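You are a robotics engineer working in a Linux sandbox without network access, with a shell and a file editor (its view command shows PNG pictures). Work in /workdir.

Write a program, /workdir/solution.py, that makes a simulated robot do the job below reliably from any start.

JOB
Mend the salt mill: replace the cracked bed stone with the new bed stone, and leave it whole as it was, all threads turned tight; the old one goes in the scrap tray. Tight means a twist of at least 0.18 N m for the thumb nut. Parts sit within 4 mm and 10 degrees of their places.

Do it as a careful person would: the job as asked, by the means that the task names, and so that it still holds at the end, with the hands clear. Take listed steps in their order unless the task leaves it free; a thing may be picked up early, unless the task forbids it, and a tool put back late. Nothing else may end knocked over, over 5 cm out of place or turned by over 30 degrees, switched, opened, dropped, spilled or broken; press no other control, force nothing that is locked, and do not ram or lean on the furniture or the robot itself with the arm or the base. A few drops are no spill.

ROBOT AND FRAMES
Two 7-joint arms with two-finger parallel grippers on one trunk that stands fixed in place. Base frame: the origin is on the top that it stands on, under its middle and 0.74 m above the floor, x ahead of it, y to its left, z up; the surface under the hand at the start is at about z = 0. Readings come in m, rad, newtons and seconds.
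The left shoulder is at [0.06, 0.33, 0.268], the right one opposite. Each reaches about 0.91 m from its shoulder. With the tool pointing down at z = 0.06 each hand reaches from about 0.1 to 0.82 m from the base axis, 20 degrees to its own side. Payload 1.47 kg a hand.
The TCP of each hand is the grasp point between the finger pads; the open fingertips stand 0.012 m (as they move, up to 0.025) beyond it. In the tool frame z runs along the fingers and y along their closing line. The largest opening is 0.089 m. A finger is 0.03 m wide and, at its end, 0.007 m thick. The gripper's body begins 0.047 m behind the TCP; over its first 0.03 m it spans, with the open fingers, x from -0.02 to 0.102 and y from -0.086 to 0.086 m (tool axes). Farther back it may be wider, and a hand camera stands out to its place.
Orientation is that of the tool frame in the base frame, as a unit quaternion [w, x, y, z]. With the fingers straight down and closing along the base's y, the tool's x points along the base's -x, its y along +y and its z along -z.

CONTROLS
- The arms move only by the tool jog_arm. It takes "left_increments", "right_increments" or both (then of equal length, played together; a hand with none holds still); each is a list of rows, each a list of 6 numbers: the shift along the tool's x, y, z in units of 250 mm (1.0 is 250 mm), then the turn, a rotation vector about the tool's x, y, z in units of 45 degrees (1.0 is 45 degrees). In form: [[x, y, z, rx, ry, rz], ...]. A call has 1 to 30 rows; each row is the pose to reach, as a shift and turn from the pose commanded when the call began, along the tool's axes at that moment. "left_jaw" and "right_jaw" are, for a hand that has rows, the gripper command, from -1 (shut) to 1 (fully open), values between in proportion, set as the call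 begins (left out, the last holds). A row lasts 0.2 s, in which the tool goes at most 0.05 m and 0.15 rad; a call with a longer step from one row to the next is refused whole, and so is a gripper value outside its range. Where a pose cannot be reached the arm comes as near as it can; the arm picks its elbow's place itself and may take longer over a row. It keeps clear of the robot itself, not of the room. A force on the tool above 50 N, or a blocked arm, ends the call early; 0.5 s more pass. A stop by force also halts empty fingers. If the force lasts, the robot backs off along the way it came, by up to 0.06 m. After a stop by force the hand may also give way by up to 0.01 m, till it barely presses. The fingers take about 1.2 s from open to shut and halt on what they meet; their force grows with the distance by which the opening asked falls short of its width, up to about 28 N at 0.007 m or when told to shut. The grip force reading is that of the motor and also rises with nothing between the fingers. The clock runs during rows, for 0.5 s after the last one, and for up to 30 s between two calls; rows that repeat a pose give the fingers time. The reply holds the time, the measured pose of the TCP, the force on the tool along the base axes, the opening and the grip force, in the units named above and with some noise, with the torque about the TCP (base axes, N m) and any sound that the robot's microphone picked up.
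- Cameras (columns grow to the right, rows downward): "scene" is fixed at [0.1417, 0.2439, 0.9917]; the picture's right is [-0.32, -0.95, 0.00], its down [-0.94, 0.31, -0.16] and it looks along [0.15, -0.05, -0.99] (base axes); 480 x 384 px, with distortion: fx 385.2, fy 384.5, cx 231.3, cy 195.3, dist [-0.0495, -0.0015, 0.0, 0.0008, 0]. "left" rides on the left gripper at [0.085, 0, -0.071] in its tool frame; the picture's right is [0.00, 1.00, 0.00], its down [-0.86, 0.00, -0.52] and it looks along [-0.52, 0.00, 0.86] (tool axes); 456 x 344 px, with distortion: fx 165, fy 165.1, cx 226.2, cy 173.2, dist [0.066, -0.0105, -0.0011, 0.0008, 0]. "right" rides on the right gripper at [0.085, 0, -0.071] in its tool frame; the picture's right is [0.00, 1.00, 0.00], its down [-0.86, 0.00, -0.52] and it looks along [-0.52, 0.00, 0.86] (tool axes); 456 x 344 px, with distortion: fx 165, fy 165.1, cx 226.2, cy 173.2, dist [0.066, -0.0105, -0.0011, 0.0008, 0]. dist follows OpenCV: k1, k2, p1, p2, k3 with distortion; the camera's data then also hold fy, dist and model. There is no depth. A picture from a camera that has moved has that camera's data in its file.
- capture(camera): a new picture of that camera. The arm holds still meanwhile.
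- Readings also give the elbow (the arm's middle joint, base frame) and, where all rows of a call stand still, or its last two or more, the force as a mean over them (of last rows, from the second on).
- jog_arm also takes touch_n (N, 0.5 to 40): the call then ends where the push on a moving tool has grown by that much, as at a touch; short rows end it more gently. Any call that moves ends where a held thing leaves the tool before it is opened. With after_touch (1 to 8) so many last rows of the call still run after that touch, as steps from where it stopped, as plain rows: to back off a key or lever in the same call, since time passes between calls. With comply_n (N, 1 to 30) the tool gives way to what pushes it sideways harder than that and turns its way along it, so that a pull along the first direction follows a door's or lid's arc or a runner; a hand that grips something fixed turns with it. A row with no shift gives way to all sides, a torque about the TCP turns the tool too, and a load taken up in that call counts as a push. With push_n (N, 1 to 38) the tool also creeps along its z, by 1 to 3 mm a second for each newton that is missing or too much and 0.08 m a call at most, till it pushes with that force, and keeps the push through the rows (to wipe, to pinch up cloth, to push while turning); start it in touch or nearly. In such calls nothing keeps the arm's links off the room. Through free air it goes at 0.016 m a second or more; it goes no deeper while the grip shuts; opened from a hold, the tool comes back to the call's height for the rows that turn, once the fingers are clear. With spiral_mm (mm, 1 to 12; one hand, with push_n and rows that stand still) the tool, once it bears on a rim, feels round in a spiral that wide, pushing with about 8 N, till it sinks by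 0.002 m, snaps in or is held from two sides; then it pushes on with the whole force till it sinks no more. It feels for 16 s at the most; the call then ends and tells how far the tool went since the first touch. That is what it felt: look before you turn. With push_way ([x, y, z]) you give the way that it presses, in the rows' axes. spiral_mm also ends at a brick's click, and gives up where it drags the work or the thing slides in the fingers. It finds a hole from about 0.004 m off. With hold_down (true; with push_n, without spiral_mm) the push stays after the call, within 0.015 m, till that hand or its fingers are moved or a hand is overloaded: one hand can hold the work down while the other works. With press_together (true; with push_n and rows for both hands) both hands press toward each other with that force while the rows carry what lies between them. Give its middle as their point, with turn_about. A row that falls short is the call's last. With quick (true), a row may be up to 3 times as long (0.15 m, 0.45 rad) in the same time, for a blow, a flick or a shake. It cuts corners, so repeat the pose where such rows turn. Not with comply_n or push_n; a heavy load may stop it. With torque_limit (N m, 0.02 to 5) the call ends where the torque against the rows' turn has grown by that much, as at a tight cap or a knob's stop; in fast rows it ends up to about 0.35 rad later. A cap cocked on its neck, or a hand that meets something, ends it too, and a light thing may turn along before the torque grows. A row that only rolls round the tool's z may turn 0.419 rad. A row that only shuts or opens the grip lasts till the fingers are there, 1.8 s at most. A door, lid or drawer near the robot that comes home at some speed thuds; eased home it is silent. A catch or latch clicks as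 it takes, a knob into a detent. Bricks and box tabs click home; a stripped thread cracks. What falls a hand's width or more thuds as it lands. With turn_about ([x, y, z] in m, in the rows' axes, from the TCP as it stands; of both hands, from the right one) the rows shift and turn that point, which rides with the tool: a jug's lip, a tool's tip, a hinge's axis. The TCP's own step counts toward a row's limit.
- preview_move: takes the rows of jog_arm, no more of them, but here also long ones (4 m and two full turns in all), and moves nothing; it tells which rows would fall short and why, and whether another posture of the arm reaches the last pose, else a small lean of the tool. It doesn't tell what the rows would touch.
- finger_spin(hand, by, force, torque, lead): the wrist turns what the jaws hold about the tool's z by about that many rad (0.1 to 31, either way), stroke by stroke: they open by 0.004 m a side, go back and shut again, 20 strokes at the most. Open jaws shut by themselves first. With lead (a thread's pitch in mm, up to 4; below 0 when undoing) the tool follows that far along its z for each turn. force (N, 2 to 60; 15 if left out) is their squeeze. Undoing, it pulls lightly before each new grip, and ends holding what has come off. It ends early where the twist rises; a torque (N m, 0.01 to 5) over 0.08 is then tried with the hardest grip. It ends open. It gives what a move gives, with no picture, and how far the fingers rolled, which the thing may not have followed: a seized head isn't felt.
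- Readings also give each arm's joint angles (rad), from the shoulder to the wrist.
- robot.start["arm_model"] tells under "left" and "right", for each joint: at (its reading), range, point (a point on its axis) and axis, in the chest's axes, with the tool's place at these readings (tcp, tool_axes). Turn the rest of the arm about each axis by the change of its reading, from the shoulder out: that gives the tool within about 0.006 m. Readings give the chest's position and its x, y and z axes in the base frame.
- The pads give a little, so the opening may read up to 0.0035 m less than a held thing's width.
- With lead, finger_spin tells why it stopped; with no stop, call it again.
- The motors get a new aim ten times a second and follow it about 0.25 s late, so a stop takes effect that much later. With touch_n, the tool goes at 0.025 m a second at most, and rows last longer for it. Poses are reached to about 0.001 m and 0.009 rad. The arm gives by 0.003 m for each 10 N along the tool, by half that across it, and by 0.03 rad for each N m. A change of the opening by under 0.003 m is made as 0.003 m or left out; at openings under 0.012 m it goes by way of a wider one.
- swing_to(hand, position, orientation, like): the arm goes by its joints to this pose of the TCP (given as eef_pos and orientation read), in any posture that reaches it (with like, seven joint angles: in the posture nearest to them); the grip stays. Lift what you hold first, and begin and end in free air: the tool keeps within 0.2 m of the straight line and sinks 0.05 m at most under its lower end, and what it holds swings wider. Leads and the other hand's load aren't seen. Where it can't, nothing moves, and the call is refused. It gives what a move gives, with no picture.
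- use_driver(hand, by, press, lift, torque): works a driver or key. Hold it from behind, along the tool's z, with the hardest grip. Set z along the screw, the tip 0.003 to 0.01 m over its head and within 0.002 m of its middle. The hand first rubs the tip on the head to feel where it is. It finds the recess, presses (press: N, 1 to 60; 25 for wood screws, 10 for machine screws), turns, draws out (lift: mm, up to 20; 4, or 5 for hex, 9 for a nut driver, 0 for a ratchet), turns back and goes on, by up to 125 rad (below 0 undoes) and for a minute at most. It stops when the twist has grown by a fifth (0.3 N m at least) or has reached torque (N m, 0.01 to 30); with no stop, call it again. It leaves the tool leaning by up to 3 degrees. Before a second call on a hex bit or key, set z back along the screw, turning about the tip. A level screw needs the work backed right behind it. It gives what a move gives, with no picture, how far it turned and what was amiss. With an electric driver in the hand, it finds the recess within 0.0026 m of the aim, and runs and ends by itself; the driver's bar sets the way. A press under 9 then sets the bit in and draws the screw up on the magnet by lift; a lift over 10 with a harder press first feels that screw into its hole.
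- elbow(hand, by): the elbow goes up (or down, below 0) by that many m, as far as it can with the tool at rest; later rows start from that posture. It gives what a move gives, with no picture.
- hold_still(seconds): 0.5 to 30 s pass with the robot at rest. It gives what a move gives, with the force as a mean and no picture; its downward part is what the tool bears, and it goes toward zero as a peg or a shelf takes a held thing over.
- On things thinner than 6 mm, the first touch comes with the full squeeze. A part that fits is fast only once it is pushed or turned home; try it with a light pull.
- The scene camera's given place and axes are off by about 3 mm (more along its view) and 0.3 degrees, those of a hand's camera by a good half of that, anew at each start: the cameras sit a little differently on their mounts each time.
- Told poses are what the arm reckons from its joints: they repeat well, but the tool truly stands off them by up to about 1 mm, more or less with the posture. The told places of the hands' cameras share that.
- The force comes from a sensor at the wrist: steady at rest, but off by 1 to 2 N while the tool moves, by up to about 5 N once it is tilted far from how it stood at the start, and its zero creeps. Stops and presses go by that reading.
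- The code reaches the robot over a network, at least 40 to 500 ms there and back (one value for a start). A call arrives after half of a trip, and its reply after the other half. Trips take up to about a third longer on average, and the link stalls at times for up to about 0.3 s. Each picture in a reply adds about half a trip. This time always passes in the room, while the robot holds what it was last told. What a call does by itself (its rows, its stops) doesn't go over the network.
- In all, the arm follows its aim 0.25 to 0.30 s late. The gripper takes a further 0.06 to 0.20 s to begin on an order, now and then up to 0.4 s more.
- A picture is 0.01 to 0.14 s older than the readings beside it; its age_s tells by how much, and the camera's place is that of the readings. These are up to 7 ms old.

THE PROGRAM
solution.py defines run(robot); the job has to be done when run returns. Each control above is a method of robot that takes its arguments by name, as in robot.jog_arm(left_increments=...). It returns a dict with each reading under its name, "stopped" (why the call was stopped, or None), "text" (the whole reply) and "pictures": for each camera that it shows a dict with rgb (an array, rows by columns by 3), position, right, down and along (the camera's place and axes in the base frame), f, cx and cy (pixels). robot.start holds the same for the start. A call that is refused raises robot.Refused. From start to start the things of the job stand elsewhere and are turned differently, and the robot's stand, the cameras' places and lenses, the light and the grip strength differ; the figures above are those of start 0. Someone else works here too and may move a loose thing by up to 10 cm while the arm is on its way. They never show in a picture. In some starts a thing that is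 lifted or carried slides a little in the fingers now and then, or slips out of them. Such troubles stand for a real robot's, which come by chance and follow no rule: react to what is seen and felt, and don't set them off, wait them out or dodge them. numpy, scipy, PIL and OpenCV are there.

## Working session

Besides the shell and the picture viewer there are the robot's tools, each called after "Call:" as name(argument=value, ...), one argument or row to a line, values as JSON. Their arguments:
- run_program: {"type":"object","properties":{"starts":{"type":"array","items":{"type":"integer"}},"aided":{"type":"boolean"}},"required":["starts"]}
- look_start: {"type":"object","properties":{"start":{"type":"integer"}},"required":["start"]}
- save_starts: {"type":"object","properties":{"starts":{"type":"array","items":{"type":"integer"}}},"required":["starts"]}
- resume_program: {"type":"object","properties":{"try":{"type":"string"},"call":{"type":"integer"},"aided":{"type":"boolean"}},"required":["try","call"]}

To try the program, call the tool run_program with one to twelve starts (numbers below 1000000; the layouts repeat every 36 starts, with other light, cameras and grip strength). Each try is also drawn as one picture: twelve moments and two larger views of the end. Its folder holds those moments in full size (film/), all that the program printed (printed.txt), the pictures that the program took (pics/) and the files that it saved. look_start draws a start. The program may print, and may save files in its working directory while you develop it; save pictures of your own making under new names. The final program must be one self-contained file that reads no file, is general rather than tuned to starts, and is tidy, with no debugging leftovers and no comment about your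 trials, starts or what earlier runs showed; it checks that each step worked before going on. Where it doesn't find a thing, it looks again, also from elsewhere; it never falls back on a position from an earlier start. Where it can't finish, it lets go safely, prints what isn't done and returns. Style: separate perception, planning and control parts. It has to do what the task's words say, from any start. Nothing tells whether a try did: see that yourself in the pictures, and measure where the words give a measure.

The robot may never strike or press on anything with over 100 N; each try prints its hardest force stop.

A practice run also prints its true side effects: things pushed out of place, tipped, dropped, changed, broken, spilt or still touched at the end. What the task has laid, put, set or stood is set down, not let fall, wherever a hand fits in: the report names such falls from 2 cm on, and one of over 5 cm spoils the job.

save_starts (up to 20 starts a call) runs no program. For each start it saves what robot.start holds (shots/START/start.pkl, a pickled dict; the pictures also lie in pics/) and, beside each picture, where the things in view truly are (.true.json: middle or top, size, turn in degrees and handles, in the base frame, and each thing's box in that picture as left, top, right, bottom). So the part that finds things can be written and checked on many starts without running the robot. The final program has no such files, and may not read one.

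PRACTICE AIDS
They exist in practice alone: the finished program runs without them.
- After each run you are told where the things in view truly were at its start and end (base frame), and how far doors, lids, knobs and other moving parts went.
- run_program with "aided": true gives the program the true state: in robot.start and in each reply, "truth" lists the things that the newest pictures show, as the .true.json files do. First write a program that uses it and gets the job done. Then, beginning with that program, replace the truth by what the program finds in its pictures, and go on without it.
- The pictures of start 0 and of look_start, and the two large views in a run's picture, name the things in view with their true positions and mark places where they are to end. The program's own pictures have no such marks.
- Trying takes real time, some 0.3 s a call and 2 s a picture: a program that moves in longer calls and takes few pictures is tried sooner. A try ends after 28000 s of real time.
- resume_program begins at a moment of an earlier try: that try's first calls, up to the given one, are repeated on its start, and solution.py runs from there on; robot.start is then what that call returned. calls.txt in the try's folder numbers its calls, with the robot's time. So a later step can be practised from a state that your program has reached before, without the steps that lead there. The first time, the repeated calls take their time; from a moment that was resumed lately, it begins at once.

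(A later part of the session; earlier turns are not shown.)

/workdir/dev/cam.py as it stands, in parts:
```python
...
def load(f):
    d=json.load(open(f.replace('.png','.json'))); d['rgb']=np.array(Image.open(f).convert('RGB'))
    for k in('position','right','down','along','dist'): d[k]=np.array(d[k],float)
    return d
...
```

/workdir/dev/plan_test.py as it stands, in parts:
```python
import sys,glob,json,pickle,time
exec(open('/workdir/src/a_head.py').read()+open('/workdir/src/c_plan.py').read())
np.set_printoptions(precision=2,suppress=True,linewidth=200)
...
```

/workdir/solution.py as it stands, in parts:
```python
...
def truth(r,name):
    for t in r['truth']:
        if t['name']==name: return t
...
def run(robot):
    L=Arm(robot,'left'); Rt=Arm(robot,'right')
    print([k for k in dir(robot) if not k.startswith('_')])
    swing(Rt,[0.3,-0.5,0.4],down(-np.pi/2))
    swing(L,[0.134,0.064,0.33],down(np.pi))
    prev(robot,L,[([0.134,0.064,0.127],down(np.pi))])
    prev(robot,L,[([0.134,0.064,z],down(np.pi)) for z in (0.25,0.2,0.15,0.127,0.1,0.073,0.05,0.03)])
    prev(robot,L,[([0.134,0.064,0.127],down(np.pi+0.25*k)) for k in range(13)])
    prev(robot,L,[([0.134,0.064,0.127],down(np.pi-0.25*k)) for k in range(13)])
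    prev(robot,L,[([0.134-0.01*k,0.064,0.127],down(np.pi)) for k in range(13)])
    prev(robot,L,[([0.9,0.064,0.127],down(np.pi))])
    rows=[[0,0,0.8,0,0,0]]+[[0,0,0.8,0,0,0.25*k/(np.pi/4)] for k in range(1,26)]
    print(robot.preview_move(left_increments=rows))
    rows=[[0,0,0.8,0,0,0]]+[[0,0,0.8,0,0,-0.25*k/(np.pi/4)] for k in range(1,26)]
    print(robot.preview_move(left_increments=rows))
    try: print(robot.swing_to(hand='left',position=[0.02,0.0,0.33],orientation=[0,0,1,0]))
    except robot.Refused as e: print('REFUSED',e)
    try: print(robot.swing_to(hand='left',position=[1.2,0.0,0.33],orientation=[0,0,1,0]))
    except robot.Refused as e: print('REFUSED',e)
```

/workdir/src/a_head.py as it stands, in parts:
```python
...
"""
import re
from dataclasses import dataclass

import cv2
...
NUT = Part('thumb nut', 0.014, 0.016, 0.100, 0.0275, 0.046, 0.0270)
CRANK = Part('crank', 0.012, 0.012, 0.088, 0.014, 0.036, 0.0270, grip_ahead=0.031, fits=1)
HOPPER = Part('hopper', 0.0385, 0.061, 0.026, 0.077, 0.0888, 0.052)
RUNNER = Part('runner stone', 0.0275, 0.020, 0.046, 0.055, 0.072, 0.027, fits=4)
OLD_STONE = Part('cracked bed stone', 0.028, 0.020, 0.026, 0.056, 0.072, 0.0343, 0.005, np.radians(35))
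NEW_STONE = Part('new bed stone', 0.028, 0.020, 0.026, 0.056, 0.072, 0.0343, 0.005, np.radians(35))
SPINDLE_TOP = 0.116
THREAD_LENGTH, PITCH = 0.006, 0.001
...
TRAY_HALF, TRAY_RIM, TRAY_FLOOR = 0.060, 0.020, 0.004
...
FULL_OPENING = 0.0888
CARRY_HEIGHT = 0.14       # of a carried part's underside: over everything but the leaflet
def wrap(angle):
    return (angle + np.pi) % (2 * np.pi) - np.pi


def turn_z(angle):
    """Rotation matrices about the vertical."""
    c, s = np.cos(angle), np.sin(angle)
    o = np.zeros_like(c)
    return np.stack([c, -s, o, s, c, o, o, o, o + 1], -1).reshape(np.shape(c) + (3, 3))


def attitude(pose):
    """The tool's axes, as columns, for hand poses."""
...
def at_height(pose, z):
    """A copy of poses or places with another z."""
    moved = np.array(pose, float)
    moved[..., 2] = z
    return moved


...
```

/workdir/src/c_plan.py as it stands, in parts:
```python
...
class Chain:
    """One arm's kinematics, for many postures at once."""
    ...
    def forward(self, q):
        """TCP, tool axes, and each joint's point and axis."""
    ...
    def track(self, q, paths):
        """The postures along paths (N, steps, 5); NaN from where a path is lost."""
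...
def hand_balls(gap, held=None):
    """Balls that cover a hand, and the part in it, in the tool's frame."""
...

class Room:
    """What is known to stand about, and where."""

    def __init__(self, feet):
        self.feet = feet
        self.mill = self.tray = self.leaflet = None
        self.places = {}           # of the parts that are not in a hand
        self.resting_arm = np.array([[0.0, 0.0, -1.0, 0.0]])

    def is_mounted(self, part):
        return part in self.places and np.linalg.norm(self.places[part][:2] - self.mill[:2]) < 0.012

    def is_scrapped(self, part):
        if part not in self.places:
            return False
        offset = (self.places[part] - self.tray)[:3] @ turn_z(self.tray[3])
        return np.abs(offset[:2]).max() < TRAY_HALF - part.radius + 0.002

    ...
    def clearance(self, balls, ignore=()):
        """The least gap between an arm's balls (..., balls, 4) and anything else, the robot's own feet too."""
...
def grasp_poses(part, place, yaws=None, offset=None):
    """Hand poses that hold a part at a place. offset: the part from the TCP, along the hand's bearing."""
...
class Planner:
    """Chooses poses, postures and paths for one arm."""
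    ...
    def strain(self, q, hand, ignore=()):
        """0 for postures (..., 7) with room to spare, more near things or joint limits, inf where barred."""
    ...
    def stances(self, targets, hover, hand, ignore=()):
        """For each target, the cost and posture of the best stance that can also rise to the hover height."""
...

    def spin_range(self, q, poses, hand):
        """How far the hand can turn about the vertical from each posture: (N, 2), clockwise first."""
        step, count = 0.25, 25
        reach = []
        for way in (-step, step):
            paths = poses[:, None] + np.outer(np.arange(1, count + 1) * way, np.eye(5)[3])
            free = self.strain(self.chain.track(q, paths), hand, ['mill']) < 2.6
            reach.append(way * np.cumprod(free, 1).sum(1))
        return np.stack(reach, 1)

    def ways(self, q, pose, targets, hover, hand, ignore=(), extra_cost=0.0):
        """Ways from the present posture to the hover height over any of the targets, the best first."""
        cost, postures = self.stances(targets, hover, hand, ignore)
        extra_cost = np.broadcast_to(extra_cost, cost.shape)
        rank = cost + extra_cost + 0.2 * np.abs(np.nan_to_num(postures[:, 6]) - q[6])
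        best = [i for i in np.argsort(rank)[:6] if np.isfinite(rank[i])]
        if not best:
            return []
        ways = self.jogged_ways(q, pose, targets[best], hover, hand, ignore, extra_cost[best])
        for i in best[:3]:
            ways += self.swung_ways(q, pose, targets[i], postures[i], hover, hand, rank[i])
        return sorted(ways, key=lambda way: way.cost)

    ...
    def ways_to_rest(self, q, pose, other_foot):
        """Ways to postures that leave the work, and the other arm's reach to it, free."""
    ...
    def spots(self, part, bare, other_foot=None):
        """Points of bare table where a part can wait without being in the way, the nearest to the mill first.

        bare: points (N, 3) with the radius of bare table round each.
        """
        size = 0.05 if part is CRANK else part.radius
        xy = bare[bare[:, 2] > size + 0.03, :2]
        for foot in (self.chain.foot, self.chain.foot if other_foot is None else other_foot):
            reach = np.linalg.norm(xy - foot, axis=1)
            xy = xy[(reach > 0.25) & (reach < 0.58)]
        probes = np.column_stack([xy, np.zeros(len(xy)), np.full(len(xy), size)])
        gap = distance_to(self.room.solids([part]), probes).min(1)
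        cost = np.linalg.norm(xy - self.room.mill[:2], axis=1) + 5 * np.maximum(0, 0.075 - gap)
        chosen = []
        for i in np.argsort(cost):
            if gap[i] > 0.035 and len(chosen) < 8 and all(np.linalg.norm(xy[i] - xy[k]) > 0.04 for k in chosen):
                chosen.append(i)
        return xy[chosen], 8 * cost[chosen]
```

```bash
cd /workdir; df -h . | tail -1; cat > src/d_control.py <<'EOF'
# =============================================================================================
# Control: the arms' moves, and the steps of the job
# =============================================================================================


class Mishap(Exception):
    """A step went wrong; a fresh attempt may mend it."""


class Arm:
    """One arm's readings and its plain moves."""
    STEP, TURN, ROLL = 0.045, 0.135, 0.40      # in a row: shift, turn, and turn about the tool's own axis

    def __init__(self, robot, side, room):
        self.robot, self.side = robot, side
        self.chain = Chain(robot.start['arm_model'][side], np.array(robot.start['chest position']))
        self.planner = Planner(self.chain, room)
        self.held = None
        self.hold = None           # the held part's place, from the TCP and along the hand's bearing
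        self.read(robot.start)
        self.aim = self.position, self.axes        # the pose commanded, which rows are reckoned from

    def read(self, reply):
        self.position = np.array(reply[f'{self.side}_eef_pos'])
        self.axes = Rotation.from_quat(np.roll(reply[f'{self.side}_orientation'], -1)).as_matrix()
        self.q = np.array(reply[f'{self.side}_joint angles'])
        self.gap = reply[f'{self.side}_finger_gap']

    @property
    def pose(self):
        yaw = np.arctan2(-self.axes[0, 1], self.axes[1, 1])
        fingers = self.axes[:, 2] @ turn_z(yaw)
        return np.r_[self.position, yaw, np.arctan2(-fingers[0], -fingers[2])]

    def balls(self):
        return self.chain.balls(self.q[None], hand_balls(self.gap))[0]

    def order(self, control, **arguments):
        try:
            reply = getattr(self.robot, control)(**arguments)
        except self.robot.Refused as refusal:
            raise Mishap(f'{control} was refused: {refusal}') from None
        self.read(reply)
        return reply

    def rows(self, poses):
        position, axes = self.aim
        turns = Rotation.from_matrix(axes.T @ attitude(poses)).as_rotvec()
        for before, turn in zip(turns, turns[1:]):
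            if np.linalg.norm(turn - before) > np.pi:
                turn *= 1 - 2 * np.pi / (np.linalg.norm(turn) + 1e-9)
        return np.hstack([(poses[:, :3] - position) @ axes / 0.25, turns / (np.pi / 4)])

    def jog(self, rows, opening=None, **options):
        """Plays rows; tells whether they were stopped. Raises if the held part is gone."""
        options[f'{self.side}_increments'] = rows.tolist()
        if opening is not None:
            options[f'{self.side}_jaw'] = float(np.clip(2 * opening / FULL_OPENING - 1, -1, 1))
        stopped = bool(self.order('jog_arm', **options)['stopped'])
        position, axes = self.aim
        self.settle(position + axes @ rows[-1, :3] * 0.25, axes @ Rotation.from_rotvec(rows[-1, 3:] * np.pi / 4).as_matrix())
        if self.held and self.gap < self.held.width - 0.006:
            part, self.held = self.held, None
            raise Mishap(f'the {part.name} left the fingers')
        return stopped

    def settle(self, position, axes):
        """The pose commanded is the one asked for, as far as that lies within the arm's play of the one reached."""
        twist = Rotation.from_matrix(axes @ self.axes.T).as_rotvec()
        self.aim = (self.position + np.clip(position - self.position, -0.0006, 0.0006),
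                    Rotation.from_rotvec(np.clip(twist, -0.008, 0.008)).as_matrix() @ self.axes)

    def follow(self, path, opening=None, step=STEP, **options):
        """Goes along poses at an even pace; tells whether it was stopped."""
        path = np.vstack([self.pose, path])
        path[:, 3] = np.unwrap(path[:, 3])
        legs = np.diff(path, axis=0)
        rows = np.maximum(np.linalg.norm(legs[:, :3], axis=1) / step, np.linalg.norm(legs[:, 3:], axis=1) / self.TURN)
        clock = np.r_[0, np.cumsum(rows + 1e-6)]
        ticks = np.linspace(0, clock[-1], int(clock[-1]) + 2)[1:]
        poses = np.column_stack([np.interp(ticks, clock, column) for column in path.T])
        return any(self.jog(self.rows(some), opening, **options) for some in np.array_split(poses, len(poses) // 29 + 1))

    def is_at(self, pose):
        error = self.pose - pose
        return np.linalg.norm(error[:3]) < 0.003 and max(abs(wrap(error[3])), abs(error[4])) < 0.04

    def move(self, path, opening=None, step=STEP):
        """Goes through free air."""
        end = np.atleast_2d(path)[-1]
        if self.follow(path, opening, step):
            raise Mishap('the arm was stopped on its way')
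        if not self.is_at(end) and (self.follow(end, step=0.02) or not self.is_at(end)):
            raise Mishap('the arm fell short of a pose')

    def feel(self, pose, force=4.0):
        """Goes gently toward a pose; tells whether it touched something."""
        return self.follow(pose, step=0.005, touch_n=force)

    def rise(self, z, step=STEP):
        if self.position[2] < z - 0.003:
            self.move(at_height(self.pose, z), step=step)

    def can_follow(self, path):
        try:
            return 'fall short' not in self.robot.preview_move(**{f'{self.side}_increments': self.rows(path).tolist()})['text']
        except self.robot.Refused:
            return False

    def go(self, way, opening=None):
        """Takes a planned way, unless the robot foresees that it can't."""
        if way.posture is None:
            if not self.can_follow(np.vstack([way.path, way.target])):
                return False
            self.move(way.path, opening)
            return True
        first, last, hover = way.path
        self.move(first, opening)
        self.order('swing_to', hand=self.side, position=last[:3].tolist(), like=way.posture.tolist(),
                   orientation=np.roll(Rotation.from_matrix(attitude(last)).as_quat(), 1).tolist())
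        self.settle(last[:3], attitude(last))
        if not self.is_at(last):
            raise Mishap('the arm was stopped on its way')
        self.move(hover)
        return True

    def roll(self, angle, lead=0.0, rate=ROLL, **options):
        """Turns the upright hand anticlockwise, rising by lead for each turn. Gives the angle made, and any stop."""
        turns = np.linspace(0, angle, int(abs(angle) / rate) + 2)[1:]
        rows = np.outer(turns, [0, 0, -lead / (2 * np.pi) / 0.25, 0, 0, -4 / np.pi])
        q, yaw = self.q, self.pose[3]
        stopped = self.jog(rows, **options)
        roughly = self.chain.forward(q[None])[3][0, :, 2] @ (self.q - q)
        return roughly + wrap(self.pose[3] - yaw - roughly), stopped

    def search_hole(self, force):
        """Presses straight down and feels round until the held part sinks."""
        self.jog(np.zeros((2, 6)), push_n=force, spiral_mm=4, push_way=(-self.aim[1][2]).tolist())
        self.aim = self.position, self.axes

    def grip(self, part, place):
        self.jog(np.zeros((1, 6)), 0.0)
        if abs(self.gap - part.width) > 0.0045:
            self.release(part.opening)
            raise Mishap(f'the fingers did not close on the {part.name}')
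        self.held = part
        self.hold = np.r_[(place[:3] - self.position) @ turn_z(self.pose[3]), place[3] - self.pose[3]]

    def release(self, opening):
        self.held = None
        self.jog(np.zeros((1, 6)), opening)

    def held_place(self):
        yaw = self.pose[3]
        return np.r_[self.position + turn_z(yaw) @ self.hold[:3], yaw + self.hold[3]]


class Job:
    """The steps of the job. Each checks its own result and raises a Mishap if that is amiss."""
    ATTEMPTS = 5
    TOP_OF_THINGS = 0.07       # the tallest loose thing on the table stays under this height
    THREAD_TURNS = THREAD_LENGTH / PITCH

    def __init__(self, robot):
        self.robot = robot
        self.room = Room()
        self.arm, self.other = (Arm(robot, side, self.room) for side in ('left', 'right'))
        self.room.feet = [self.arm.chain.foot, self.other.chain.foot]
        self.room.resting_arm = self.other.balls()
        self.eyes = Eyes(self.room)
        self.bare = None           # points of bare table
        self.stance = {}           # the hand's yaw that each seat on the mill was emptied with

    def steps(self):
        steps = [('find the things', self.survey), ('measure the mill', self.get_ready)]
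        steps += [(f'take the {part.name} off', partial(self.move, part, self.lay_aside))
                  for part in (NUT, CRANK, HOPPER, RUNNER)]
        steps += [(f'scrap the {OLD_STONE.name}', partial(self.move, OLD_STONE, self.scrap))]
        steps += [(f'fit the {part.name}', partial(self.move, part, self.mount))
                  for part in (NEW_STONE, RUNNER, HOPPER, CRANK)]
        return steps + [(f'screw the {NUT.name} tight', partial(self.move, NUT, self.screw_on)),
                        ('take the hand clear', self.stand_clear)]

    def attempt(self, step):
        """Does a step, afresh after each mishap; tells whether it is done."""
        for _ in range(self.ATTEMPTS):
            try:
                step()
                return True
            except Mishap as mishap:
                print(f'Mishap: {mishap}.')
                self.back_off()
        return False

    def back_off(self):
        """Straight up, to where the planned ways begin."""
        arm = self.arm
        with suppress(Mishap):
            if not arm.held and arm.gap < 0.01:
                arm.release(0.03)
            arm.rise(CARRY_HEIGHT + (arm.held or HOPPER).grip_up, step=0.01)

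    def give_up(self):
        """Sets down what is held and takes the hand clear."""
        if self.arm.held:
            self.attempt(lambda: self.arm.held and self.lay_aside(self.arm.held))
        if self.arm.held:
            with suppress(Mishap):
                self.arm.feel(at_height(self.arm.pose, 0.02))
                self.arm.release(FULL_OPENING)
        self.attempt(self.stand_clear)

    def stand_clear(self):
        self.arm.rise(0.25)

    # ---- getting about, and looking ---------------------------------------------------------

    def swap_arms(self):
        self.arm, self.other = self.other, self.arm
        self.room.resting_arm = self.other.balls()

    def take_way(self, plan, opening=None):
        """Takes the best of the planned ways that works, and gives its target."""
        for tried in range(3):
            ways = plan()[tried:tried + 6]
            with suppress(Mishap if not self.arm.held else ()):
                for way in ways:
                    if self.arm.go(way, opening):
                        return way.target
                break
        raise Mishap('no clear way was found')

    def travel(self, targets, hover, ignore=(), extra_cost=0.0, opening=None):
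        """Brings the hand to the hover height over the best of the targets, and gives that one."""
        arm = self.arm
        hand = hand_balls(opening or arm.gap, arm.held)
        return self.take_way(lambda: arm.planner.ways(arm.q, arm.pose, targets, hover, hand, ignore, extra_cost), opening)

    def rest(self):
        """Takes the working arm out of the way, and goes on with the other."""
        arm = self.arm
        self.take_way(lambda: arm.planner.ways_to_rest(arm.q, arm.pose, self.other.chain.foot))
        self.swap_arms()

    def view(self, camera, picture):
        return self.eyes.view(camera, picture, np.vstack([self.arm.balls(), self.other.balls()]))

    def look(self):
        side = self.arm.side
        return self.view(side, self.arm.order('capture', camera=side)['pictures'][side])

    def look_round(self, middle):
        """Yields views of the table: of a point from three sides, then of the ground round it."""
        aims = [(middle, self.arm.pose[3] + k * 2 * np.pi / 3 + np.linspace(-0.8, 0.8, 5)) for k in range(3)]
        aims += [(middle + 0.25 * turn_z(k * np.pi / 3)[:2, 0], np.arange(12) * np.pi / 6) for k in range(6)]
        for point, yaws in aims:
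            targets = np.array([[*(point - 0.03 * turn_z(yaw)[:2, 0]), 0.26, yaw, 0.0] for yaw in yaws])
            try:
                self.travel(targets, 0.26, opening=None if self.arm.held else FULL_OPENING)
            except Mishap:
                continue
            yield self.look()

    def survey_views(self):
        """Yields the first pictures, then views all round from where the hands stand, then from farther off."""
        yield [self.view(camera, picture) for camera, picture in self.robot.start['pictures'].items()]
        for _ in range(2):
            for _ in range(2):
                with suppress(Mishap):
                    self.travel(at_height(self.arm.pose + [[0, 0, 0, 2 * np.pi / 3, 0]], 0.38), 0.38)
                    yield [self.look()]
            self.swap_arms()
        for _ in range(2):
            yield from ([view] for view in self.look_round(self.arm.chain.foot * [1, 0.3] + [0.2, 0]))
            self.swap_arms()

    def survey(self):
        views = []
        for more in self.survey_views():
            views += more
            if self.eyes.survey(views):
                return
        raise Mishap('not all things were found')

    def search(self, find, middle):
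        """Looks here, and then round about, until find gives a place."""
        for view in chain([self.look()], self.look_round(middle[:2])):
            place = find(view)
            if place is not None:
                return place
        raise Mishap('a thing could not be found')

    def get_ready(self):
        """Chooses the arm for the work, and measures the mill and that hand's camera in views from all sides."""
        room = self.room
        if self.other.planner.effort() < self.arm.planner.effort():
            self.swap_arms()
        self.swap_arms()
        self.rest()
        arm, height = self.arm, SPINDLE_TOP + 0.03
        target = self.travel(grasp_poses(NUT, room.places[NUT]), 0.21, ['mill'], opening=FULL_OPENING)
        views = [self.look()]
        self.eyes.measure_mill(views)
        arm.move(np.r_[room.mill[:2], height, target[3:]])
        low, high = arm.planner.spin_range(arm.q, arm.pose, hand_balls(FULL_OPENING))
        angles = (low + high) / 2 + min(high - low, 1.5 * np.pi) * np.linspace(0.5, -0.5, 4)
        for angle in np.diff(angles, prepend=0.0):
            arm.roll(angle)
            views.append(self.look())
        if not self.eyes.measure_mill(views):
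            raise Mishap('the mill could not be measured')
        self.bare = self.eyes.bare_table(views)

    # ---- taking parts -----------------------------------------------------------------------

    def move(self, part, put):
        if not self.arm.held:
            self.take(part)
        put(part)

    def take(self, part):
        arm, room = self.arm, self.room
        hover = CARRY_HEIGHT + part.grip_up
        if room.is_mounted(part):
            target = self.travel(grasp_poses(part, room.places[part]), hover, ['mill'], opening=part.opening)
            self.stance[part.seat, part.tilt] = target[3]
            arm.move(at_height(target, max(target[2] + 0.03, SPINDLE_TOP + 0.025)))
        else:
            target = self.close_in(part)
        if arm.feel(target, 5.0):
            raise Mishap(f'the fingers met something on their way to the {part.name}')
        if part is NUT and room.is_mounted(part):
            self.unscrew()
        else:
            arm.grip(part, room.places[part])
        mounted = room.is_mounted(part)
        del room.places[part]
        arm.rise(hover, step=0.012 if mounted else 0.03)

    def close_in(self, part):
        """Brings the open fingers just over a part on the table, wherever it now is. Gives the pose to grip in."""
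        arm, room = self.arm, self.room
        hover = CARRY_HEIGHT + part.grip_up
        for _ in range(5):
            place = room.places[part]
            targets = grasp_poses(part, place)
            yaw = self.travel(targets, hover, [part], self.onward_cost(part, targets[:, 3] - place[3]), part.opening)[3]
            for near in (False, True):
                seen = self.eyes.find(part, self.look(), place)
                if seen is None:
                    arm.rise(hover)
                    seen = self.search(lambda view: self.eyes.find(part, view, place), place)
                    room.places[part] = seen
                    break
                moved = np.linalg.norm(seen[:3] - place[:3]) + 0.05 * abs(wrap(seen[3] - place[3]))
                room.places[part] = place = seen
                target = grasp_poses(part, place, None if part is CRANK else [yaw])[0]
                if moved > (0.010 if near else 0.020):
                    break
                if near:
                    arm.move(at_height(target, arm.position[2]))
                    return target
                arm.move(at_height(target, self.TOP_OF_THINGS + part.grip_up))
                if arm.feel(at_height(target, target[2] + 0.03), 5.0):
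                    break
            arm.rise(hover)
        raise Mishap(f'the {part.name} could not be reached')

    def seat_poses(self, part, hold):
        """Poses that put a held part on its seat, and a cost for each that favours its turn as it was."""
        count = part.fits or 24
        turns = wrap(np.arange(count) * 2 * np.pi / count)
        poses = grasp_poses(part, at_height(self.room.mill, part.seat), self.room.mill[3] + turns - hold[3], hold[:3])
        if part in (HOPPER, RUNNER):
            return poses, 3.0 * (np.abs(turns) > 0.1)
        return poses, 0.3 * np.abs(wrap(poses[:, 3] - self.stance.get((part.seat, part.tilt), poses[:, 3])))

    def onward_cost(self, part, turns):
        """For grips at these turns to a part: what it will cost to put it back on the mill as it was."""
        if part not in (HOPPER, RUNNER):
            return 0.0
        poses = grasp_poses(part, at_height(self.room.mill, part.seat), self.room.mill[3] + turns)
        cost, _ = self.arm.planner.stances(poses, CARRY_HEIGHT + part.grip_up, hand_balls(part.opening), ['mill'])
        return np.minimum(cost, 4.0) + 0.2 * np.abs(wrap(poses[:, 3] - self.stance.get((part.seat, 0.0), 0.0)))

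    # ---- putting parts down -----------------------------------------------------------------

    def check_hold(self, view):
        """Sees how the part lies in the fingers now."""
        arm = self.arm
        seen = self.eyes.find_held(arm.held, view, arm.held_place(), arm.pose[3])
        if seen is None:
            return False
        arm.hold = np.r_[(seen[:3] - arm.position) @ turn_z(arm.pose[3]), seen[3] - arm.pose[3]]
        return True

    def set_down(self, target, floor):
        """Lowers the held part until it stands at a height, and lets go of it."""
        arm, part = self.arm, self.arm.held
        arm.move(at_height(target, self.TOP_OF_THINGS + part.grip_up))
        if not arm.feel(at_height(target, floor - arm.hold[2] - 0.006), 3.0) or arm.held_place()[2] > floor + 0.008:
            raise Mishap(f'the {part.name} did not come to stand where it should')
        self.room.places[part] = at_height(arm.held_place(), floor)
        arm.release(part.opening)
        arm.rise(CARRY_HEIGHT + part.grip_up)

    def lay_aside(self, part):
        arm = self.arm
        spots, costs = arm.planner.spots(part, self.bare)
        if not len(spots):
            raise Mishap('no free spot is known')
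        yaws = arm.pose[3] + np.arange(8) * np.pi / 4
        targets = np.array([[*spot, -arm.hold[2], yaw, part.tilt] for spot in spots for yaw in yaws])
        target = self.travel(targets, CARRY_HEIGHT + part.grip_up, extra_cost=np.repeat(costs, len(yaws)))
        view = self.look()
        self.check_hold(view)
        if not self.eyes.is_bare(view, target[:2], footprint(part) + 0.012):
            self.bare = self.bare[np.linalg.norm(self.bare[:, :2] - target[:2], axis=1) > 0.06]
            raise Mishap('the spot is no longer free')
        self.set_down(target, 0.0)

    def scrap(self, part):
        arm, room = self.arm, self.room
        for _ in range(4):
            floor = at_height(room.tray, TRAY_FLOOR)
            target = self.travel(grasp_poses(part, floor, offset=arm.hold[:3]), CARRY_HEIGHT + part.grip_up, ['tray'])
            room.tray = self.search(self.eyes.find_tray, floor)
            if np.linalg.norm(room.tray[:2] - floor[:2]) < 0.015 and arm.is_at(at_height(target, CARRY_HEIGHT + part.grip_up)):
                break
        else:
            raise Mishap('the tray could not be reached')
        self.set_down(grasp_poses(part, at_height(room.tray, TRAY_FLOOR), target[3:4], arm.hold[:3])[0], TRAY_FLOOR)
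        view = self.look()
        room.places[part] = self.eyes.find(part, view, room.places[part])
        if not room.is_scrapped(part):
            raise Mishap(f'the {part.name} is not in the tray')

    def lower_on_spindle(self, part, seat):
        """Slides the held part down the spindle until its underside is at a height."""
        arm = self.arm
        targets, costs = self.seat_poses(part, arm.hold)
        yaw = self.travel(targets, CARRY_HEIGHT + part.grip_up, ['mill'], costs)[3]
        if not self.check_hold(self.look()):
            raise Mishap(f'the {part.name} was not seen in the fingers')
        if part.fits:
            yaw -= wrap(part.fits * (yaw + arm.hold[3] - self.room.mill[3])) / part.fits
        target = grasp_poses(part, at_height(self.room.mill, seat), [yaw], arm.hold[:3])[0]
        arm.move(at_height(target, SPINDLE_TOP + 0.008 - arm.hold[2]))
        for _ in range(4):
            arm.feel(at_height(target, target[2] - 0.004))
            if arm.position[2] < target[2] + 0.0035:
                return
            arm.search_hole(6.0)
            if arm.position[2] < target[2] + 0.002:
                return
            target[:2] = arm.position[:2]
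        raise Mishap(f'the {part.name} did not go down the spindle')

    def mount(self, part):
        self.lower_on_spindle(part, part.seat)
        self.room.places[part] = at_height(self.room.mill, part.seat)
        self.arm.release(part.opening)
        self.arm.rise(CARRY_HEIGHT + part.grip_up, step=0.025)
        self.look()

    # ---- the thumb nut ----------------------------------------------------------------------

    def regrip_nut(self, angle, turns_up):
        """Lets go of the nut, turns the hand and takes the nut again, so many turns above its seat."""
        arm = self.arm
        place = at_height(self.room.mill, NUT.seat + PITCH * np.clip(turns_up, 0, self.THREAD_TURNS))
        arm.release(NUT.width + 0.010)
        made, _ = arm.roll(angle)
        arm.move(grasp_poses(NUT, place, [arm.pose[3]])[0])
        arm.grip(NUT, place)
        return made

    def spin_range(self):
        low, high = self.arm.planner.spin_range(self.arm.q, self.arm.pose, hand_balls(NUT.width + 0.010))
        if high - low < 1.0:
            raise Mishap('there is no room to turn the nut')
        return low, high

    def unscrew(self):
        """Turns the nut off its thread, and ends holding it."""
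        arm = self.arm
        low, high = self.spin_range()
        angle, turns = 0.0, 0.0
        while turns < 2.5 * self.THREAD_TURNS:
            left = 2 * np.pi * max(self.THREAD_TURNS + 0.3 - turns, 0.6)
            stroke = left / np.ceil(left / (high - low))
            angle += self.regrip_nut((low + high - stroke) / 2 - angle, turns)
            made, stopped = arm.roll(stroke, PITCH)
            if stopped or made < stroke / 2:
                raise Mishap('the nut could not be turned')
            angle, turns = angle + made, turns + made / (2 * np.pi)
            if turns > self.THREAD_TURNS:
                held_at = arm.pose
                if not arm.feel(at_height(held_at, held_at[2] + 0.006), 6.0):
                    return
                arm.move(held_at)
        raise Mishap('the nut did not come off')

    def screw_on(self, part):
        """Runs the nut down its thread, then turns it slowly until it twice withstands the full twist."""
        arm = self.arm
        self.lower_on_spindle(part, part.seat + THREAD_LENGTH + 0.0007)
        self.room.places[part] = at_height(self.room.mill, part.seat)
        low, high = self.spin_range()
        angle, turns, stops = 0.0, 0.0, 0
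        for _ in range(40):
            if stops:
                made, stopped = arm.roll(-min(high - low, 2.8), PITCH, 0.1, torque_limit=0.28)
            else:
                made, stopped = arm.roll(low - angle, PITCH, torque_limit=0.16)
            angle, turns, stops = angle + made, turns - made / (2 * np.pi), stops + stopped
            print('screw', round(turns, 2), stops)
            if stops == 3 or turns > 2 * self.THREAD_TURNS:
                break
            angle += self.regrip_nut(high - angle, self.THREAD_TURNS - turns)
        arm.release(part.opening)
        if stops < 3 or turns < self.THREAD_TURNS - 1:
            raise Mishap('the nut did not come tight at the end of its thread')
        arm.rise(CARRY_HEIGHT + part.grip_up)
        self.look()


def run(robot):
    job = Job(robot)
    steps = job.steps()
    for done, (_, step) in enumerate(steps):
        if not job.attempt(step):
            job.give_up()
            print('Not done:', '; '.join(name for name, _ in steps[done:]))
            return
    print('The mill is mended, and the cracked stone lies in the scrap tray.')
EOF
python3 - <<'EOF'
import re
p='/workdir/src/a_head.py'; s=open(p).read()
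s=s.replace("import re\nfrom dataclasses import dataclass\n","from contextlib import suppress\nfrom dataclasses import dataclass\nfrom functools import partial\nfrom itertools import chain\n")
s+='''
def footprint(part):
    """The radius of table that a part takes up round the fingers."""
    return 0.05 if part is CRANK else part.radius


'''
open(p,'w').write(s)
p='/workdir/src/c_plan.py'; s=open(p).read()
s=s.replace('''    def __init__(self, feet):
        self.feet = feet
''','''    def __init__(self):
        self.feet = []             # of the arms
''')
s=s.replace("        size = 0.05 if part is CRANK else part.radius\n","        size = footprint(part)\n")
old=s[s.index("    def spin_range"):s.index("    def ways(self")]
new='''    def effort(self):
        """What the whole job would cost this arm, if the other were out of its way."""
        room = self.room
        other, room.resting_arm = room.resting_arm, NO_BALLS
        grips = [(part, place, 'mill' if room.is_mounted(part) else part) for part, place in room.places.items()]
        total = 0.0
        for part, place, ignore in grips + [(OLD_STONE, room.tray, 'tray')]:
            cost, _ = self.stances(grasp_poses(part, place), CARRY_HEIGHT + part.grip_up, hand_balls(part.opening), [ignore])
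            total += min(cost.min(), 100.0 if ignore == 'mill' else 10.0)
        room.resting_arm = other
        return total + 3 * abs(np.linalg.norm(room.mill[:2] - self.chain.foot) - 0.42)

    def spin_range(self, q, pose, hand):
        """How far the hand can turn about the vertical over the mill: clockwise (below 0), and the other way."""
        step = np.array([-0.25, 0.25])
        paths = pose + np.multiply.outer(np.outer(step, np.arange(1, 26)), np.eye(5)[3])
        free = self.strain(self.chain.track(q, paths), hand, ['mill']) < 2.8
        return step * np.cumprod(free, 1).sum(1)

'''
s=s.replace(old,new)
s=s.replace("self.resting_arm = np.array([[0.0, 0.0, -1.0, 0.0]])","self.resting_arm = NO_BALLS")
s=s.replace("class Room:","NO_BALLS = np.array([[0.0, 0.0, -1.0, 0.0]])\n\n\nclass Room:")
s+="\n"
open(p,'w').write(s)
EOF
python3 -c "
import pickle;d=pickle.load(open('/workdir/shots/0/start.pkl','rb'));print(d.keys());print({k:(v if k!='rgb' else v.shape) for k,v in d['pictures']['left'].items()})"; grep -h "mill crank" runs/010_start33/printed.txt | head -5;  grep -h "thumb nut" runs/018_start33/printed.txt | head -3; cat runs/020_start23/calls.txt | head
```

```text
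/dev/vda        252G  1.6G   80G   2% /
dict_keys(['stopped', 'text', 'time', 'left_eef_pos', 'left_orientation', 'left_force', 'left_wrist_torque', 'left_finger_gap', 'left_grip_force', 'left_joint angles', 'left_elbow', 'right_eef_pos', 'right_orientation', 'right_force', 'right_wrist_torque', 'right_finger_gap', 'right_grip_force', 'right_joint angles', 'right_elbow', 'chest position', 'chest axes', 'pictures', 'arm_model'])
{'position': array([0.2441, 0.3241, 0.4783]), 'right': array([ 1.4e-03,  1.0e+00, -1.0e-04]), 'down': array([ 0.8557, -0.0011,  0.5175]), 'along': array([ 5.175e-01, -7.000e-04, -8.557e-01]), 'f': 165.0, 'cx': 226.2, 'cy': 173.2, 'fy': 165.1, 'dist': array([ 0.066 , -0.0105, -0.0011,  0.0008,  0.    ]), 'model': 'radial', 'age_s': 0.101, 'rgb': (344, 456, 3)}
       {'name': 'mill crank', 'centre': [0.34, 0.314, 0.104], 'size': [0.093, 0.024, 0.036], 'yaw': -90.0, 'tilt': 5, 'foot_top_z': [0.082, 0.126]}
       {'name': 'mill crank', 'centre': [0.341, 0.314, 0.14], 'size': [0.093, 0.024, 0.036], 'yaw': -90.0, 'tilt': 5, 'foot_top_z': [0.117, 0.162]}
       {'name': 'mill crank', 'centre': [0.36, 0.515, 0.022], 'size': [0.093, 0.024, 0.036], 'yaw': -90.0, 'tilt': 5, 'foot_top_z': [0.0, 0.044]}
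       {'name': 'mill crank', 'centre': [0.36, 0.517, 0.018], 'size': [0.093, 0.024, 0.036], 'yaw': -90.0, 'tilt': 0, 'foot_top_z': [0.0, 0.036]}
       {'name': 'thumb nut', 'centre': [0.34, 0.35, 0.108], 'size': [0.028, 0.028, 0.016], 'yaw': -80.0, 'tilt': 0, 'foot_top_z': [0.1, 0.116]}
       {'name': 'thumb nut', 'centre': [0.34, 0.35, 0.108], 'size': [0.028, 0.028, 0.016], 'yaw': -89.0, 'tilt': 0, 'foot_top_z': [0.1, 0.116]}
       {'name': 'thumb nut', 'centre': [0.34, 0.35, 0.108], 'size': [0.028, 0.028, 0.016], 'yaw': -97.0, 'tilt': 0, 'foot_top_z': [0.1, 0.116]}
1 2.6 s swing_to
2 7.7 s swing_to
3 7.9 s preview_move
4 8.2 s preview_move
5 8.5 s preview_move
6 8.7 s preview_move
7 9.2 s preview_move
8 9.5 s preview_move
9 9.7 s preview_move
10 10.0 s preview_move
```

```bash
cd /workdir; ls -la src; wc -l src/*; grep -n "def effort\|def spin_range\|NO_BALLS\|def footprint" src/*.py; tail -12 src/a_head.py; ls runs | tail -3
```

```text
total 60
drwxr-xr-x 2 agent agent  4096 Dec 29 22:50 .
drwxr-xr-x 8 agent agent  4096 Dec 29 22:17 ..
-rw-r--r-- 1 agent agent  3533 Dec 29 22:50 a_head.py
-rw-r--r-- 1 agent agent 19168 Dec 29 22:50 c_plan.py
-rw-r--r-- 1 agent agent 25399 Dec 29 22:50 d_control.py
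   92 src/a_head.py
  345 src/c_plan.py
  536 src/d_control.py
  973 total
src/a_head.py:88:def footprint(part):
src/c_plan.py:117:NO_BALLS = np.array([[0.0, 0.0, -1.0, 0.0]])
src/c_plan.py:127:        self.resting_arm = NO_BALLS
src/c_plan.py:230:    def effort(self):
src/c_plan.py:233:        other, room.resting_arm = room.resting_arm, NO_BALLS
src/c_plan.py:242:    def spin_range(self, q, pose, hand):
src/d_control.py:478:    def spin_range(self):

def fingertip(gap):
    """How far the fingertips stand beyond the TCP: the fingers swing on links."""
    return np.sqrt(0.055 ** 2 - (gap / 2 - 0.0089) ** 2) - 0.030



def footprint(part):
    """The radius of table that a part takes up round the fingers."""
    return 0.05 if part is CRANK else part.radius


018_start33
019_start33
020_start23
```

```bash
cd /workdir; python3 - <<'EOF'
p='/workdir/src/a_head.py'; s=open(p).read()
s=s.replace("0.030\n\n\n\ndef footprint","0.030\n\n\ndef footprint")
open(p,'w').write(s)
EOF
cat > dev/stub.py <<'EOF'
# ---- dev: eyes that read the truth
class StubView:
    def __init__(s, truth): s.truth = {t['name']: t for t in truth or []}
TRUE_NAME = {NUT: 'thumb nut', CRANK: 'mill crank', HOPPER: 'wooden hopper', RUNNER: 'runner stone', OLD_STONE: 'cracked bed stone', NEW_STONE: 'new bed stone'}
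def true_place(t, part=None):
    p = np.array([*t['centre'], np.radians(t['yaw'])]); p[2] -= t['size'][2] / 2
    if part is CRANK:
        tl = np.radians(t['tilt']); p[:2] -= (0.0345 + 0.018 * np.sin(tl)) * turn_z(p[3])[:2, 0]; p[2] += 0.0345 * np.sin(tl)
    return p
class StubEyes:
    def __init__(s, room): s.room = room
    def view(s, camera, picture, balls): return StubView(DEV['truth'])
    def all(s, views):
        t = {}
        for v in views: t.update(v.truth)
        return t
    def survey(s, views):
        t = s.all(views); r = s.room
        if 'leaflet' in t:
            L = true_place(t['leaflet']); L[3] += np.pi / 2; L[:2] -= 0.0965 * turn_z(L[3])[:2, 0]; r.leaflet = L
        if not all(n in t for n in ('thumb nut', 'scrap tray', 'leaflet', 'new bed stone')): return False
        r.mill = at_height(true_place(t['thumb nut']), 0); r.tray = true_place(t['scrap tray'])
        for p in (NUT, CRANK, HOPPER, RUNNER, OLD_STONE): r.places[p] = at_height(r.mill, p.seat)
        r.places[NEW_STONE] = true_place(t['new bed stone'])
        s.crocks = [x['centre'][:2] for n, x in t.items() if 'crock' in n]
        return True
    def measure_mill(s, views): return True
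    def bare_table(s, views):
        g = np.mgrid[-0.3:0.3:0.01, -0.3:0.3:0.01].reshape(2, -1).T + s.room.mill[:2]
        back = turn_z(s.room.leaflet[3])[:2, 0]
        d = (g - s.room.mill[:2]) @ back
        g = g[(d > -0.10) & (np.linalg.norm(g - s.room.mill[:2], axis=1) < 0.25)]
        return np.column_stack([g, np.full(len(g), 0.1)])
    def find(s, part, view, place):
        t = view.truth.get(TRUE_NAME[part])
        if t is None: return None
        print('   true', t)
        return true_place(t, part)
    def find_held(s, part, view, place, yaw):
        p = s.find(part, view, place)
        print('   held: seen - reckoned (mm, deg)', np.round((p - place)[:3] @ turn_z(yaw) * 1000, 1) if p is not None else None, round(np.degrees(wrap(p[3] - place[3])), 1) if p is not None else None)
        return p if p is None or np.linalg.norm((p - place)[:3]) > 0.0018 else place
    def find_tray(s, view):
        return true_place(view.truth['scrap tray']) if 'scrap tray' in view.truth else None
    def is_bare(s, view, xy, radius): return True
EOF
cat > dev/tail.py <<'EOF'
# ---- dev: watchdog, log, snapshots
import pickle, time, os, io
np.set_printoptions(precision=4, suppress=True, linewidth=200)
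DEV = dict(truth=None, n=0, step='', job=None, pics=0, time=0.0)
class Watchdog(BaseException): pass
class Proxy:
    def __init__(s, robot):
        s.r = robot; s.start = robot.start; s.Refused = robot.Refused; DEV['truth'] = robot.start.get('truth')
    def __getattr__(s, name):
        f = getattr(s.r, name)
        def call(**kw):
            DEV['n'] += 1
            if DEV['n'] > CALL_LIMIT or time.time() - DEV['t0'] > TIME_LIMIT: raise Watchdog()
            try: r = f(**kw)
            except s.r.Refused as e:
                print('  REFUSED', name, e); raise
            h = kw.get('hand') or kw.get('camera') or ('left' if 'left_increments' in kw else 'right')
            if h == 'scene': h = 'left'
            opts = {k: (np.round(v, 2).tolist() if not isinstance(v, str) else v) for k, v in kw.items() if 'increments' not in k and k not in ('hand', 'camera', 'position', 'orientation', 'like', 'push_way')}
            rows = len(kw.get(h + '_increments', []))
            extra = [l for l in r['text'].split('\n') if l and not l.startswith(('right_', 'chest', 'left_', 'left joints', 'right joints', 'time', 'picture'))]
            if name == 'preview_move':
                if 'fall short' in r['text']: print('  preview:', r['text'][:300])
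                return r
            DEV['time'] = r['time']
            R = Rotation.from_quat(np.roll(r[h + '_orientation'], -1)).as_matrix()
            print(f"  {r['time']:6.1f} {name[:7]} {h[0]} n={rows} {opts or ''} p={r[h + '_eef_pos']} yaw={np.degrees(np.arctan2(-R[0, 1], R[1, 1])):.0f} F={r[h + '_force']} Tz={r[h + '_wrist_torque'][2]} g={r[h + '_finger_gap']} q7={r[h + '_joint angles'][6]:.1f}", *([r['stopped']] if r['stopped'] else []), *(extra if name != 'capture' else []))
            if name == 'capture':
                DEV['truth'] = r.get('truth'); job = DEV['job']; a = job.arm
                pic = dict(r['pictures'][kw['camera']]); pic['rgb'] = cv2.imencode('.png', pic['rgb'])[1]
                rec = dict(pic=pic, camera=kw['camera'], truth=r.get('truth'), step=DEV['step'], time=r['time'], pose=a.pose, gap=a.gap, held=a.held and a.held.name,
                           held_place=a.held_place() if a.held else None, balls=np.vstack([a.balls(), job.other.balls()]), places={p.name: v.copy() for p, v in job.room.places.items()},
                           mill=job.room.mill, tray=job.room.tray, leaflet=job.room.leaflet, caller=[f.name for f in __import__('traceback').extract_stack()[-6:-1]])
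                DEV['pics'] += 1
                pickle.dump(rec, open(f"view{DEV['pics']:03d}.pkl", 'wb'))
                print('        view', DEV['pics'])
            return r
        return call
PARTS_BY_NAME = {k: v for k, v in list(globals().items()) if isinstance(v, Part)}
class Saver(pickle.Pickler):
    def persistent_id(s, o):
        if isinstance(o, Proxy): return ('robot', '')
        if isinstance(o, Part): return ('global', [k for k, v in PARTS_BY_NAME.items() if v is o][0])
        if isinstance(o, type) and globals().get(o.__name__) is o and o.__module__ == Job.__module__: return ('global', o.__name__)
class Loader(pickle.Unpickler):
    def persistent_load(s, i): return s.robot if i[0] == 'robot' else globals()[i[1]]
def run(robot):
    DEV['t0'] = time.time()
    robot = Proxy(robot); first = 0
    if RESUME:
        l = Loader(open(RESUME[0] + f'/snap{RESUME[1]:02d}.pkl', 'rb')); l.robot = robot; job = l.load(); first = RESUME[1]
    else:
        job = Job(robot)
        st = dict(robot.start); pickle.dump(st, open('start.pkl', 'wb'))
    DEV['job'] = job
    if 'HOOK' in globals(): HOOK(job)
    steps = job.steps()
    try:
        for k, (name, step) in enumerate(steps):
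            if k < first: continue
            if k >= LAST_STEP: return
            print(f'== step {k} {name} at {DEV["time"]} s, real {time.time() - DEV["t0"]:.0f} s, cpu {time.process_time():.0f} s, calls {DEV["n"]}'); DEV['step'] = name
            Saver(open(f'snap{k:02d}.pkl', 'wb')).dump(job)
            if not job.attempt(step):
                job.give_up(); print('Not done:', name); return
        print(f'DONE at {DEV["time"]} s, real {time.time() - DEV["t0"]:.0f} s, cpu {time.process_time():.0f} s, calls {DEV["n"]}')
    except Watchdog:
        print('WATCHDOG')
EOF
cat > dev/build.py <<'EOF'
"""build.py [stub] [final] [last=N] [resume=run:step] [hook=file]"""
import sys,os,glob
a=dict((x.split('=')+[1])[:2] for x in sys.argv[1:]); R=lambda f: open('/workdir/'+f).read()
s=R('src/a_head.py')+(R('src/b_see.py') if os.path.exists('/workdir/src/b_see.py') else '')+R('src/c_plan.py')+R('src/d_control.py')
if 'final' not in a:
    res=None
    if 'resume' in a:
        r,k=a['resume'].split(':'); res=(glob.glob(f'/workdir/runs/{r}_*')[0],int(k))
        line=[l for l in open(res[0]+'/printed.txt') if l.startswith(f'== step {k} ')][0]; t=float(line.split(' at ')[1].split()[0])
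        print(res[0],line.strip(),[l.strip() for l in open(res[0]+'/calls.txt') if abs(float(l.split()[1])-t)<0.11])
    s+=f"\nCALL_LIMIT={a.get('calls',650)}; TIME_LIMIT={a.get('secs',2400)}; LAST_STEP={a.get('last',99)}; RESUME={res!r}\n"+R('dev/stub.py')
    if 'stub' in a: s+='\nEyes=StubEyes\n'
    s+=R('dev/tail.py')
    if 'hook' in a: s+=R(a['hook'])
open('/workdir/solution.py','w').write(s); compile(s,'solution.py','exec')
EOF
python3 dev/build.py stub
cat > dev/fake.py <<'EOF'
"""A kinematic stand-in for the robot: checks the control flow and the planner on all layouts."""
import sys,glob,json,os,tempfile,traceback,io,contextlib
exec(open('/workdir/solution.py').read())
def things(s):
    d={}
    for f in glob.glob(f'/workdir/shots/{s}/pics/*.true.json'):
        for t in json.load(open(f))['things']: d[t['name']]=t
    d.setdefault('scrap tray',dict(name='scrap tray',centre=[0.25,-0.2,0.01],size=[.12,.12,.02],yaw=0,tilt=0))
    d.setdefault('leaflet',dict(name='leaflet',centre=[-0.1665,0.03,0.133],size=[.42,.193,.265],yaw=90,tilt=0))
    return d
class Fake:
    class Refused(Exception): pass
    def __init__(s,n):
        s.start=pickle.load(open(f'/workdir/shots/{n}/start.pkl','rb')); s.T=things(n); s.start['truth']=list(s.T.values())
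        s.ch={h:Chain(s.start['arm_model'][h],np.array(s.start['chest position'])) for h in('left','right')}
        s.q={h:np.array(s.start[h+'_joint angles']) for h in s.ch}; s.g={h:0.0888 for h in s.ch}; s.t=0; s.turns=0; s.least=1; s.swings=0
        s.pose={h:np.r_[s.start[h+'_eef_pos'],0,0] for h in s.ch}
    def reply(s,stopped=None,text=''):
        r=dict(stopped=stopped,text=text,time=round(s.t,1))
        for h in s.ch:
            r.update({h+'_eef_pos':s.pose[h][:3].round(4).tolist(),h+'_orientation':np.roll(Rotation.from_matrix(attitude(s.pose[h])).as_quat(),1).tolist(),h+'_joint angles':s.q[h].tolist(),h+'_finger_gap':round(s.g[h],4),h+'_force':0,h+'_wrist_torque':[0,0,0]})
        return r
    def poses(s,h,rows):
        rows=np.array(rows); R=attitude(s.pose[h]); P=s.pose[h][:3]+rows[:,:3]*0.25@R.T; A=R@Rotation.from_rotvec(rows[:,3:]*np.pi/4).as_matrix()
        yaw=np.arctan2(-A[:,0,1],A[:,1,1]); f=np.einsum('ni,nij->nj',A[:,:,2],turn_z(yaw))
        return np.column_stack([P,yaw,np.arctan2(-f[:,0],-f[:,2])])
    def preview_move(s,**k): s.t+=0.3; return s.reply()
    def capture(s,camera):
        job=DEV['job']; s.t+=0.5; T=[t for n,t in s.T.items() if n in('scrap tray','leaflet')]
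        places=dict(job.room.places)
        if job.arm.held: places[job.arm.held]=job.arm.held_place()
        for p,v in places.items():
            c=v[:3]+[0,0,p.height/2]+(0.0345*turn_z(v[3])[:,0] if p is CRANK else 0)
            T.append(dict(name=TRUE_NAME[p],centre=c.tolist(),size=[0,0,p.height],yaw=np.degrees(v[3]),tilt=0))
        return dict(s.reply(),truth=T,pictures={camera:dict(rgb=np.zeros((2,2,3),np.uint8))})
    def swing_to(s,hand,position,orientation,like):
        A=Rotation.from_quat(np.roll(orientation,-1)).as_matrix(); yaw=np.arctan2(-A[0,1],A[1,1]); f=A[:,2]@turn_z(yaw)
        s.t+=np.abs(s.q[hand]-like).max()+1; s.swings+=1; s.q[hand]=np.array(like); s.pose[hand]=np.r_[position,yaw,np.arctan2(-f[0],-f[2])]; return s.reply()
    def jog_arm(s,**k):
        h='left' if 'left_increments' in k else 'right'; rows=k[h+'_increments']; assert len(rows)<=30
        job=DEV['job']; a=job.arm; P=s.poses(h,rows); stopped=None; s.t+=0.2*len(rows)+0.8
        if h+'_jaw' in k:
            s.t+=0.8; s.g[h]=(k[h+'_jaw']+1)*0.0444
            if s.g[h]==0:
                s.g[h]=[p for p in TRUE_NAME if p.name in DEV['step']][0].width
        if 'touch_n' in k and a.held and P[-1,2]<s.pose[h][2]:
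            mill=np.linalg.norm(a.held_place()[:2]-job.room.mill[:2])<0.01
            floor=(a.held.seat+(0.0067 if a.held is NUT else 0) if mill else 0.002)-a.hold[2]
            P[:,2]=np.maximum(P[:,2],floor); stopped='touch'
        if 'torque_limit' in k:
            d=abs(rows[-1][5])*np.pi/4/(2*np.pi)
            if s.turns+d>6.2: P=P[:max(1,int(len(P)*(6.2-s.turns)/d))]; stopped='torque'
            s.turns=min(6.2,s.turns+d)
        Q=s.ch[h].track(s.q[h],P[None])[0]
        if np.isnan(Q).any() or (Q<s.ch[h].low-0.05).any() or (Q>s.ch[h].high).any(): print('LIMIT',Q[-1]); s.least=-9
        Q=np.nan_to_num(Q); gap=job.room.clearance(s.ch[h].balls(Q,hand_balls(s.g[h])),['mill','tray',*TRUE_NAME]).min(); s.least=min(s.least,gap)
        s.q[h]=Q[-1]; s.pose[h]=P[-1]; return s.reply(stopped)
os.chdir(tempfile.mkdtemp())
for n in map(int,sys.argv[1:]):
    DEV.update(n=0,pics=0); f=Fake(n); out=io.StringIO(); t0=time.time()
    with contextlib.redirect_stdout(out):
        try: run(f)
        except Exception: print(traceback.format_exc())
    L=out.getvalue().split('\n')
    if len(sys.argv)==2: print('\n'.join(L))
    print(n,DEV['job'].arm.side,f'least gap {f.least:.3f} swings {f.swings} cpu {time.time()-t0:.0f}',[l for l in L if l.startswith(('Mishap','Not done','DONE','WATCH','LIMIT','Traceback'))][:6],flush=True)
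EOF
timeout 500 python3 dev/fake.py 0 | cut -c1-170 | tail -150
```

```text
== step 0 find the things at 0.0 s, real 0 s, cpu 1 s, calls 0
== step 1 measure the mill at 0.0 s, real 0 s, cpu 1 s, calls 0
Mishap: no clear way was found.
Mishap: no clear way was found.
Mishap: no clear way was found.
Mishap: no clear way was found.
Mishap: no clear way was found.
Not done: measure the mill

0 right least gap 1.000 swings 0 cpu 3 ['Mishap: no clear way was found.', 'Mishap: no clear way was found.', 'Mishap: no clear way was found.', 'Mishap: no clear way was
```

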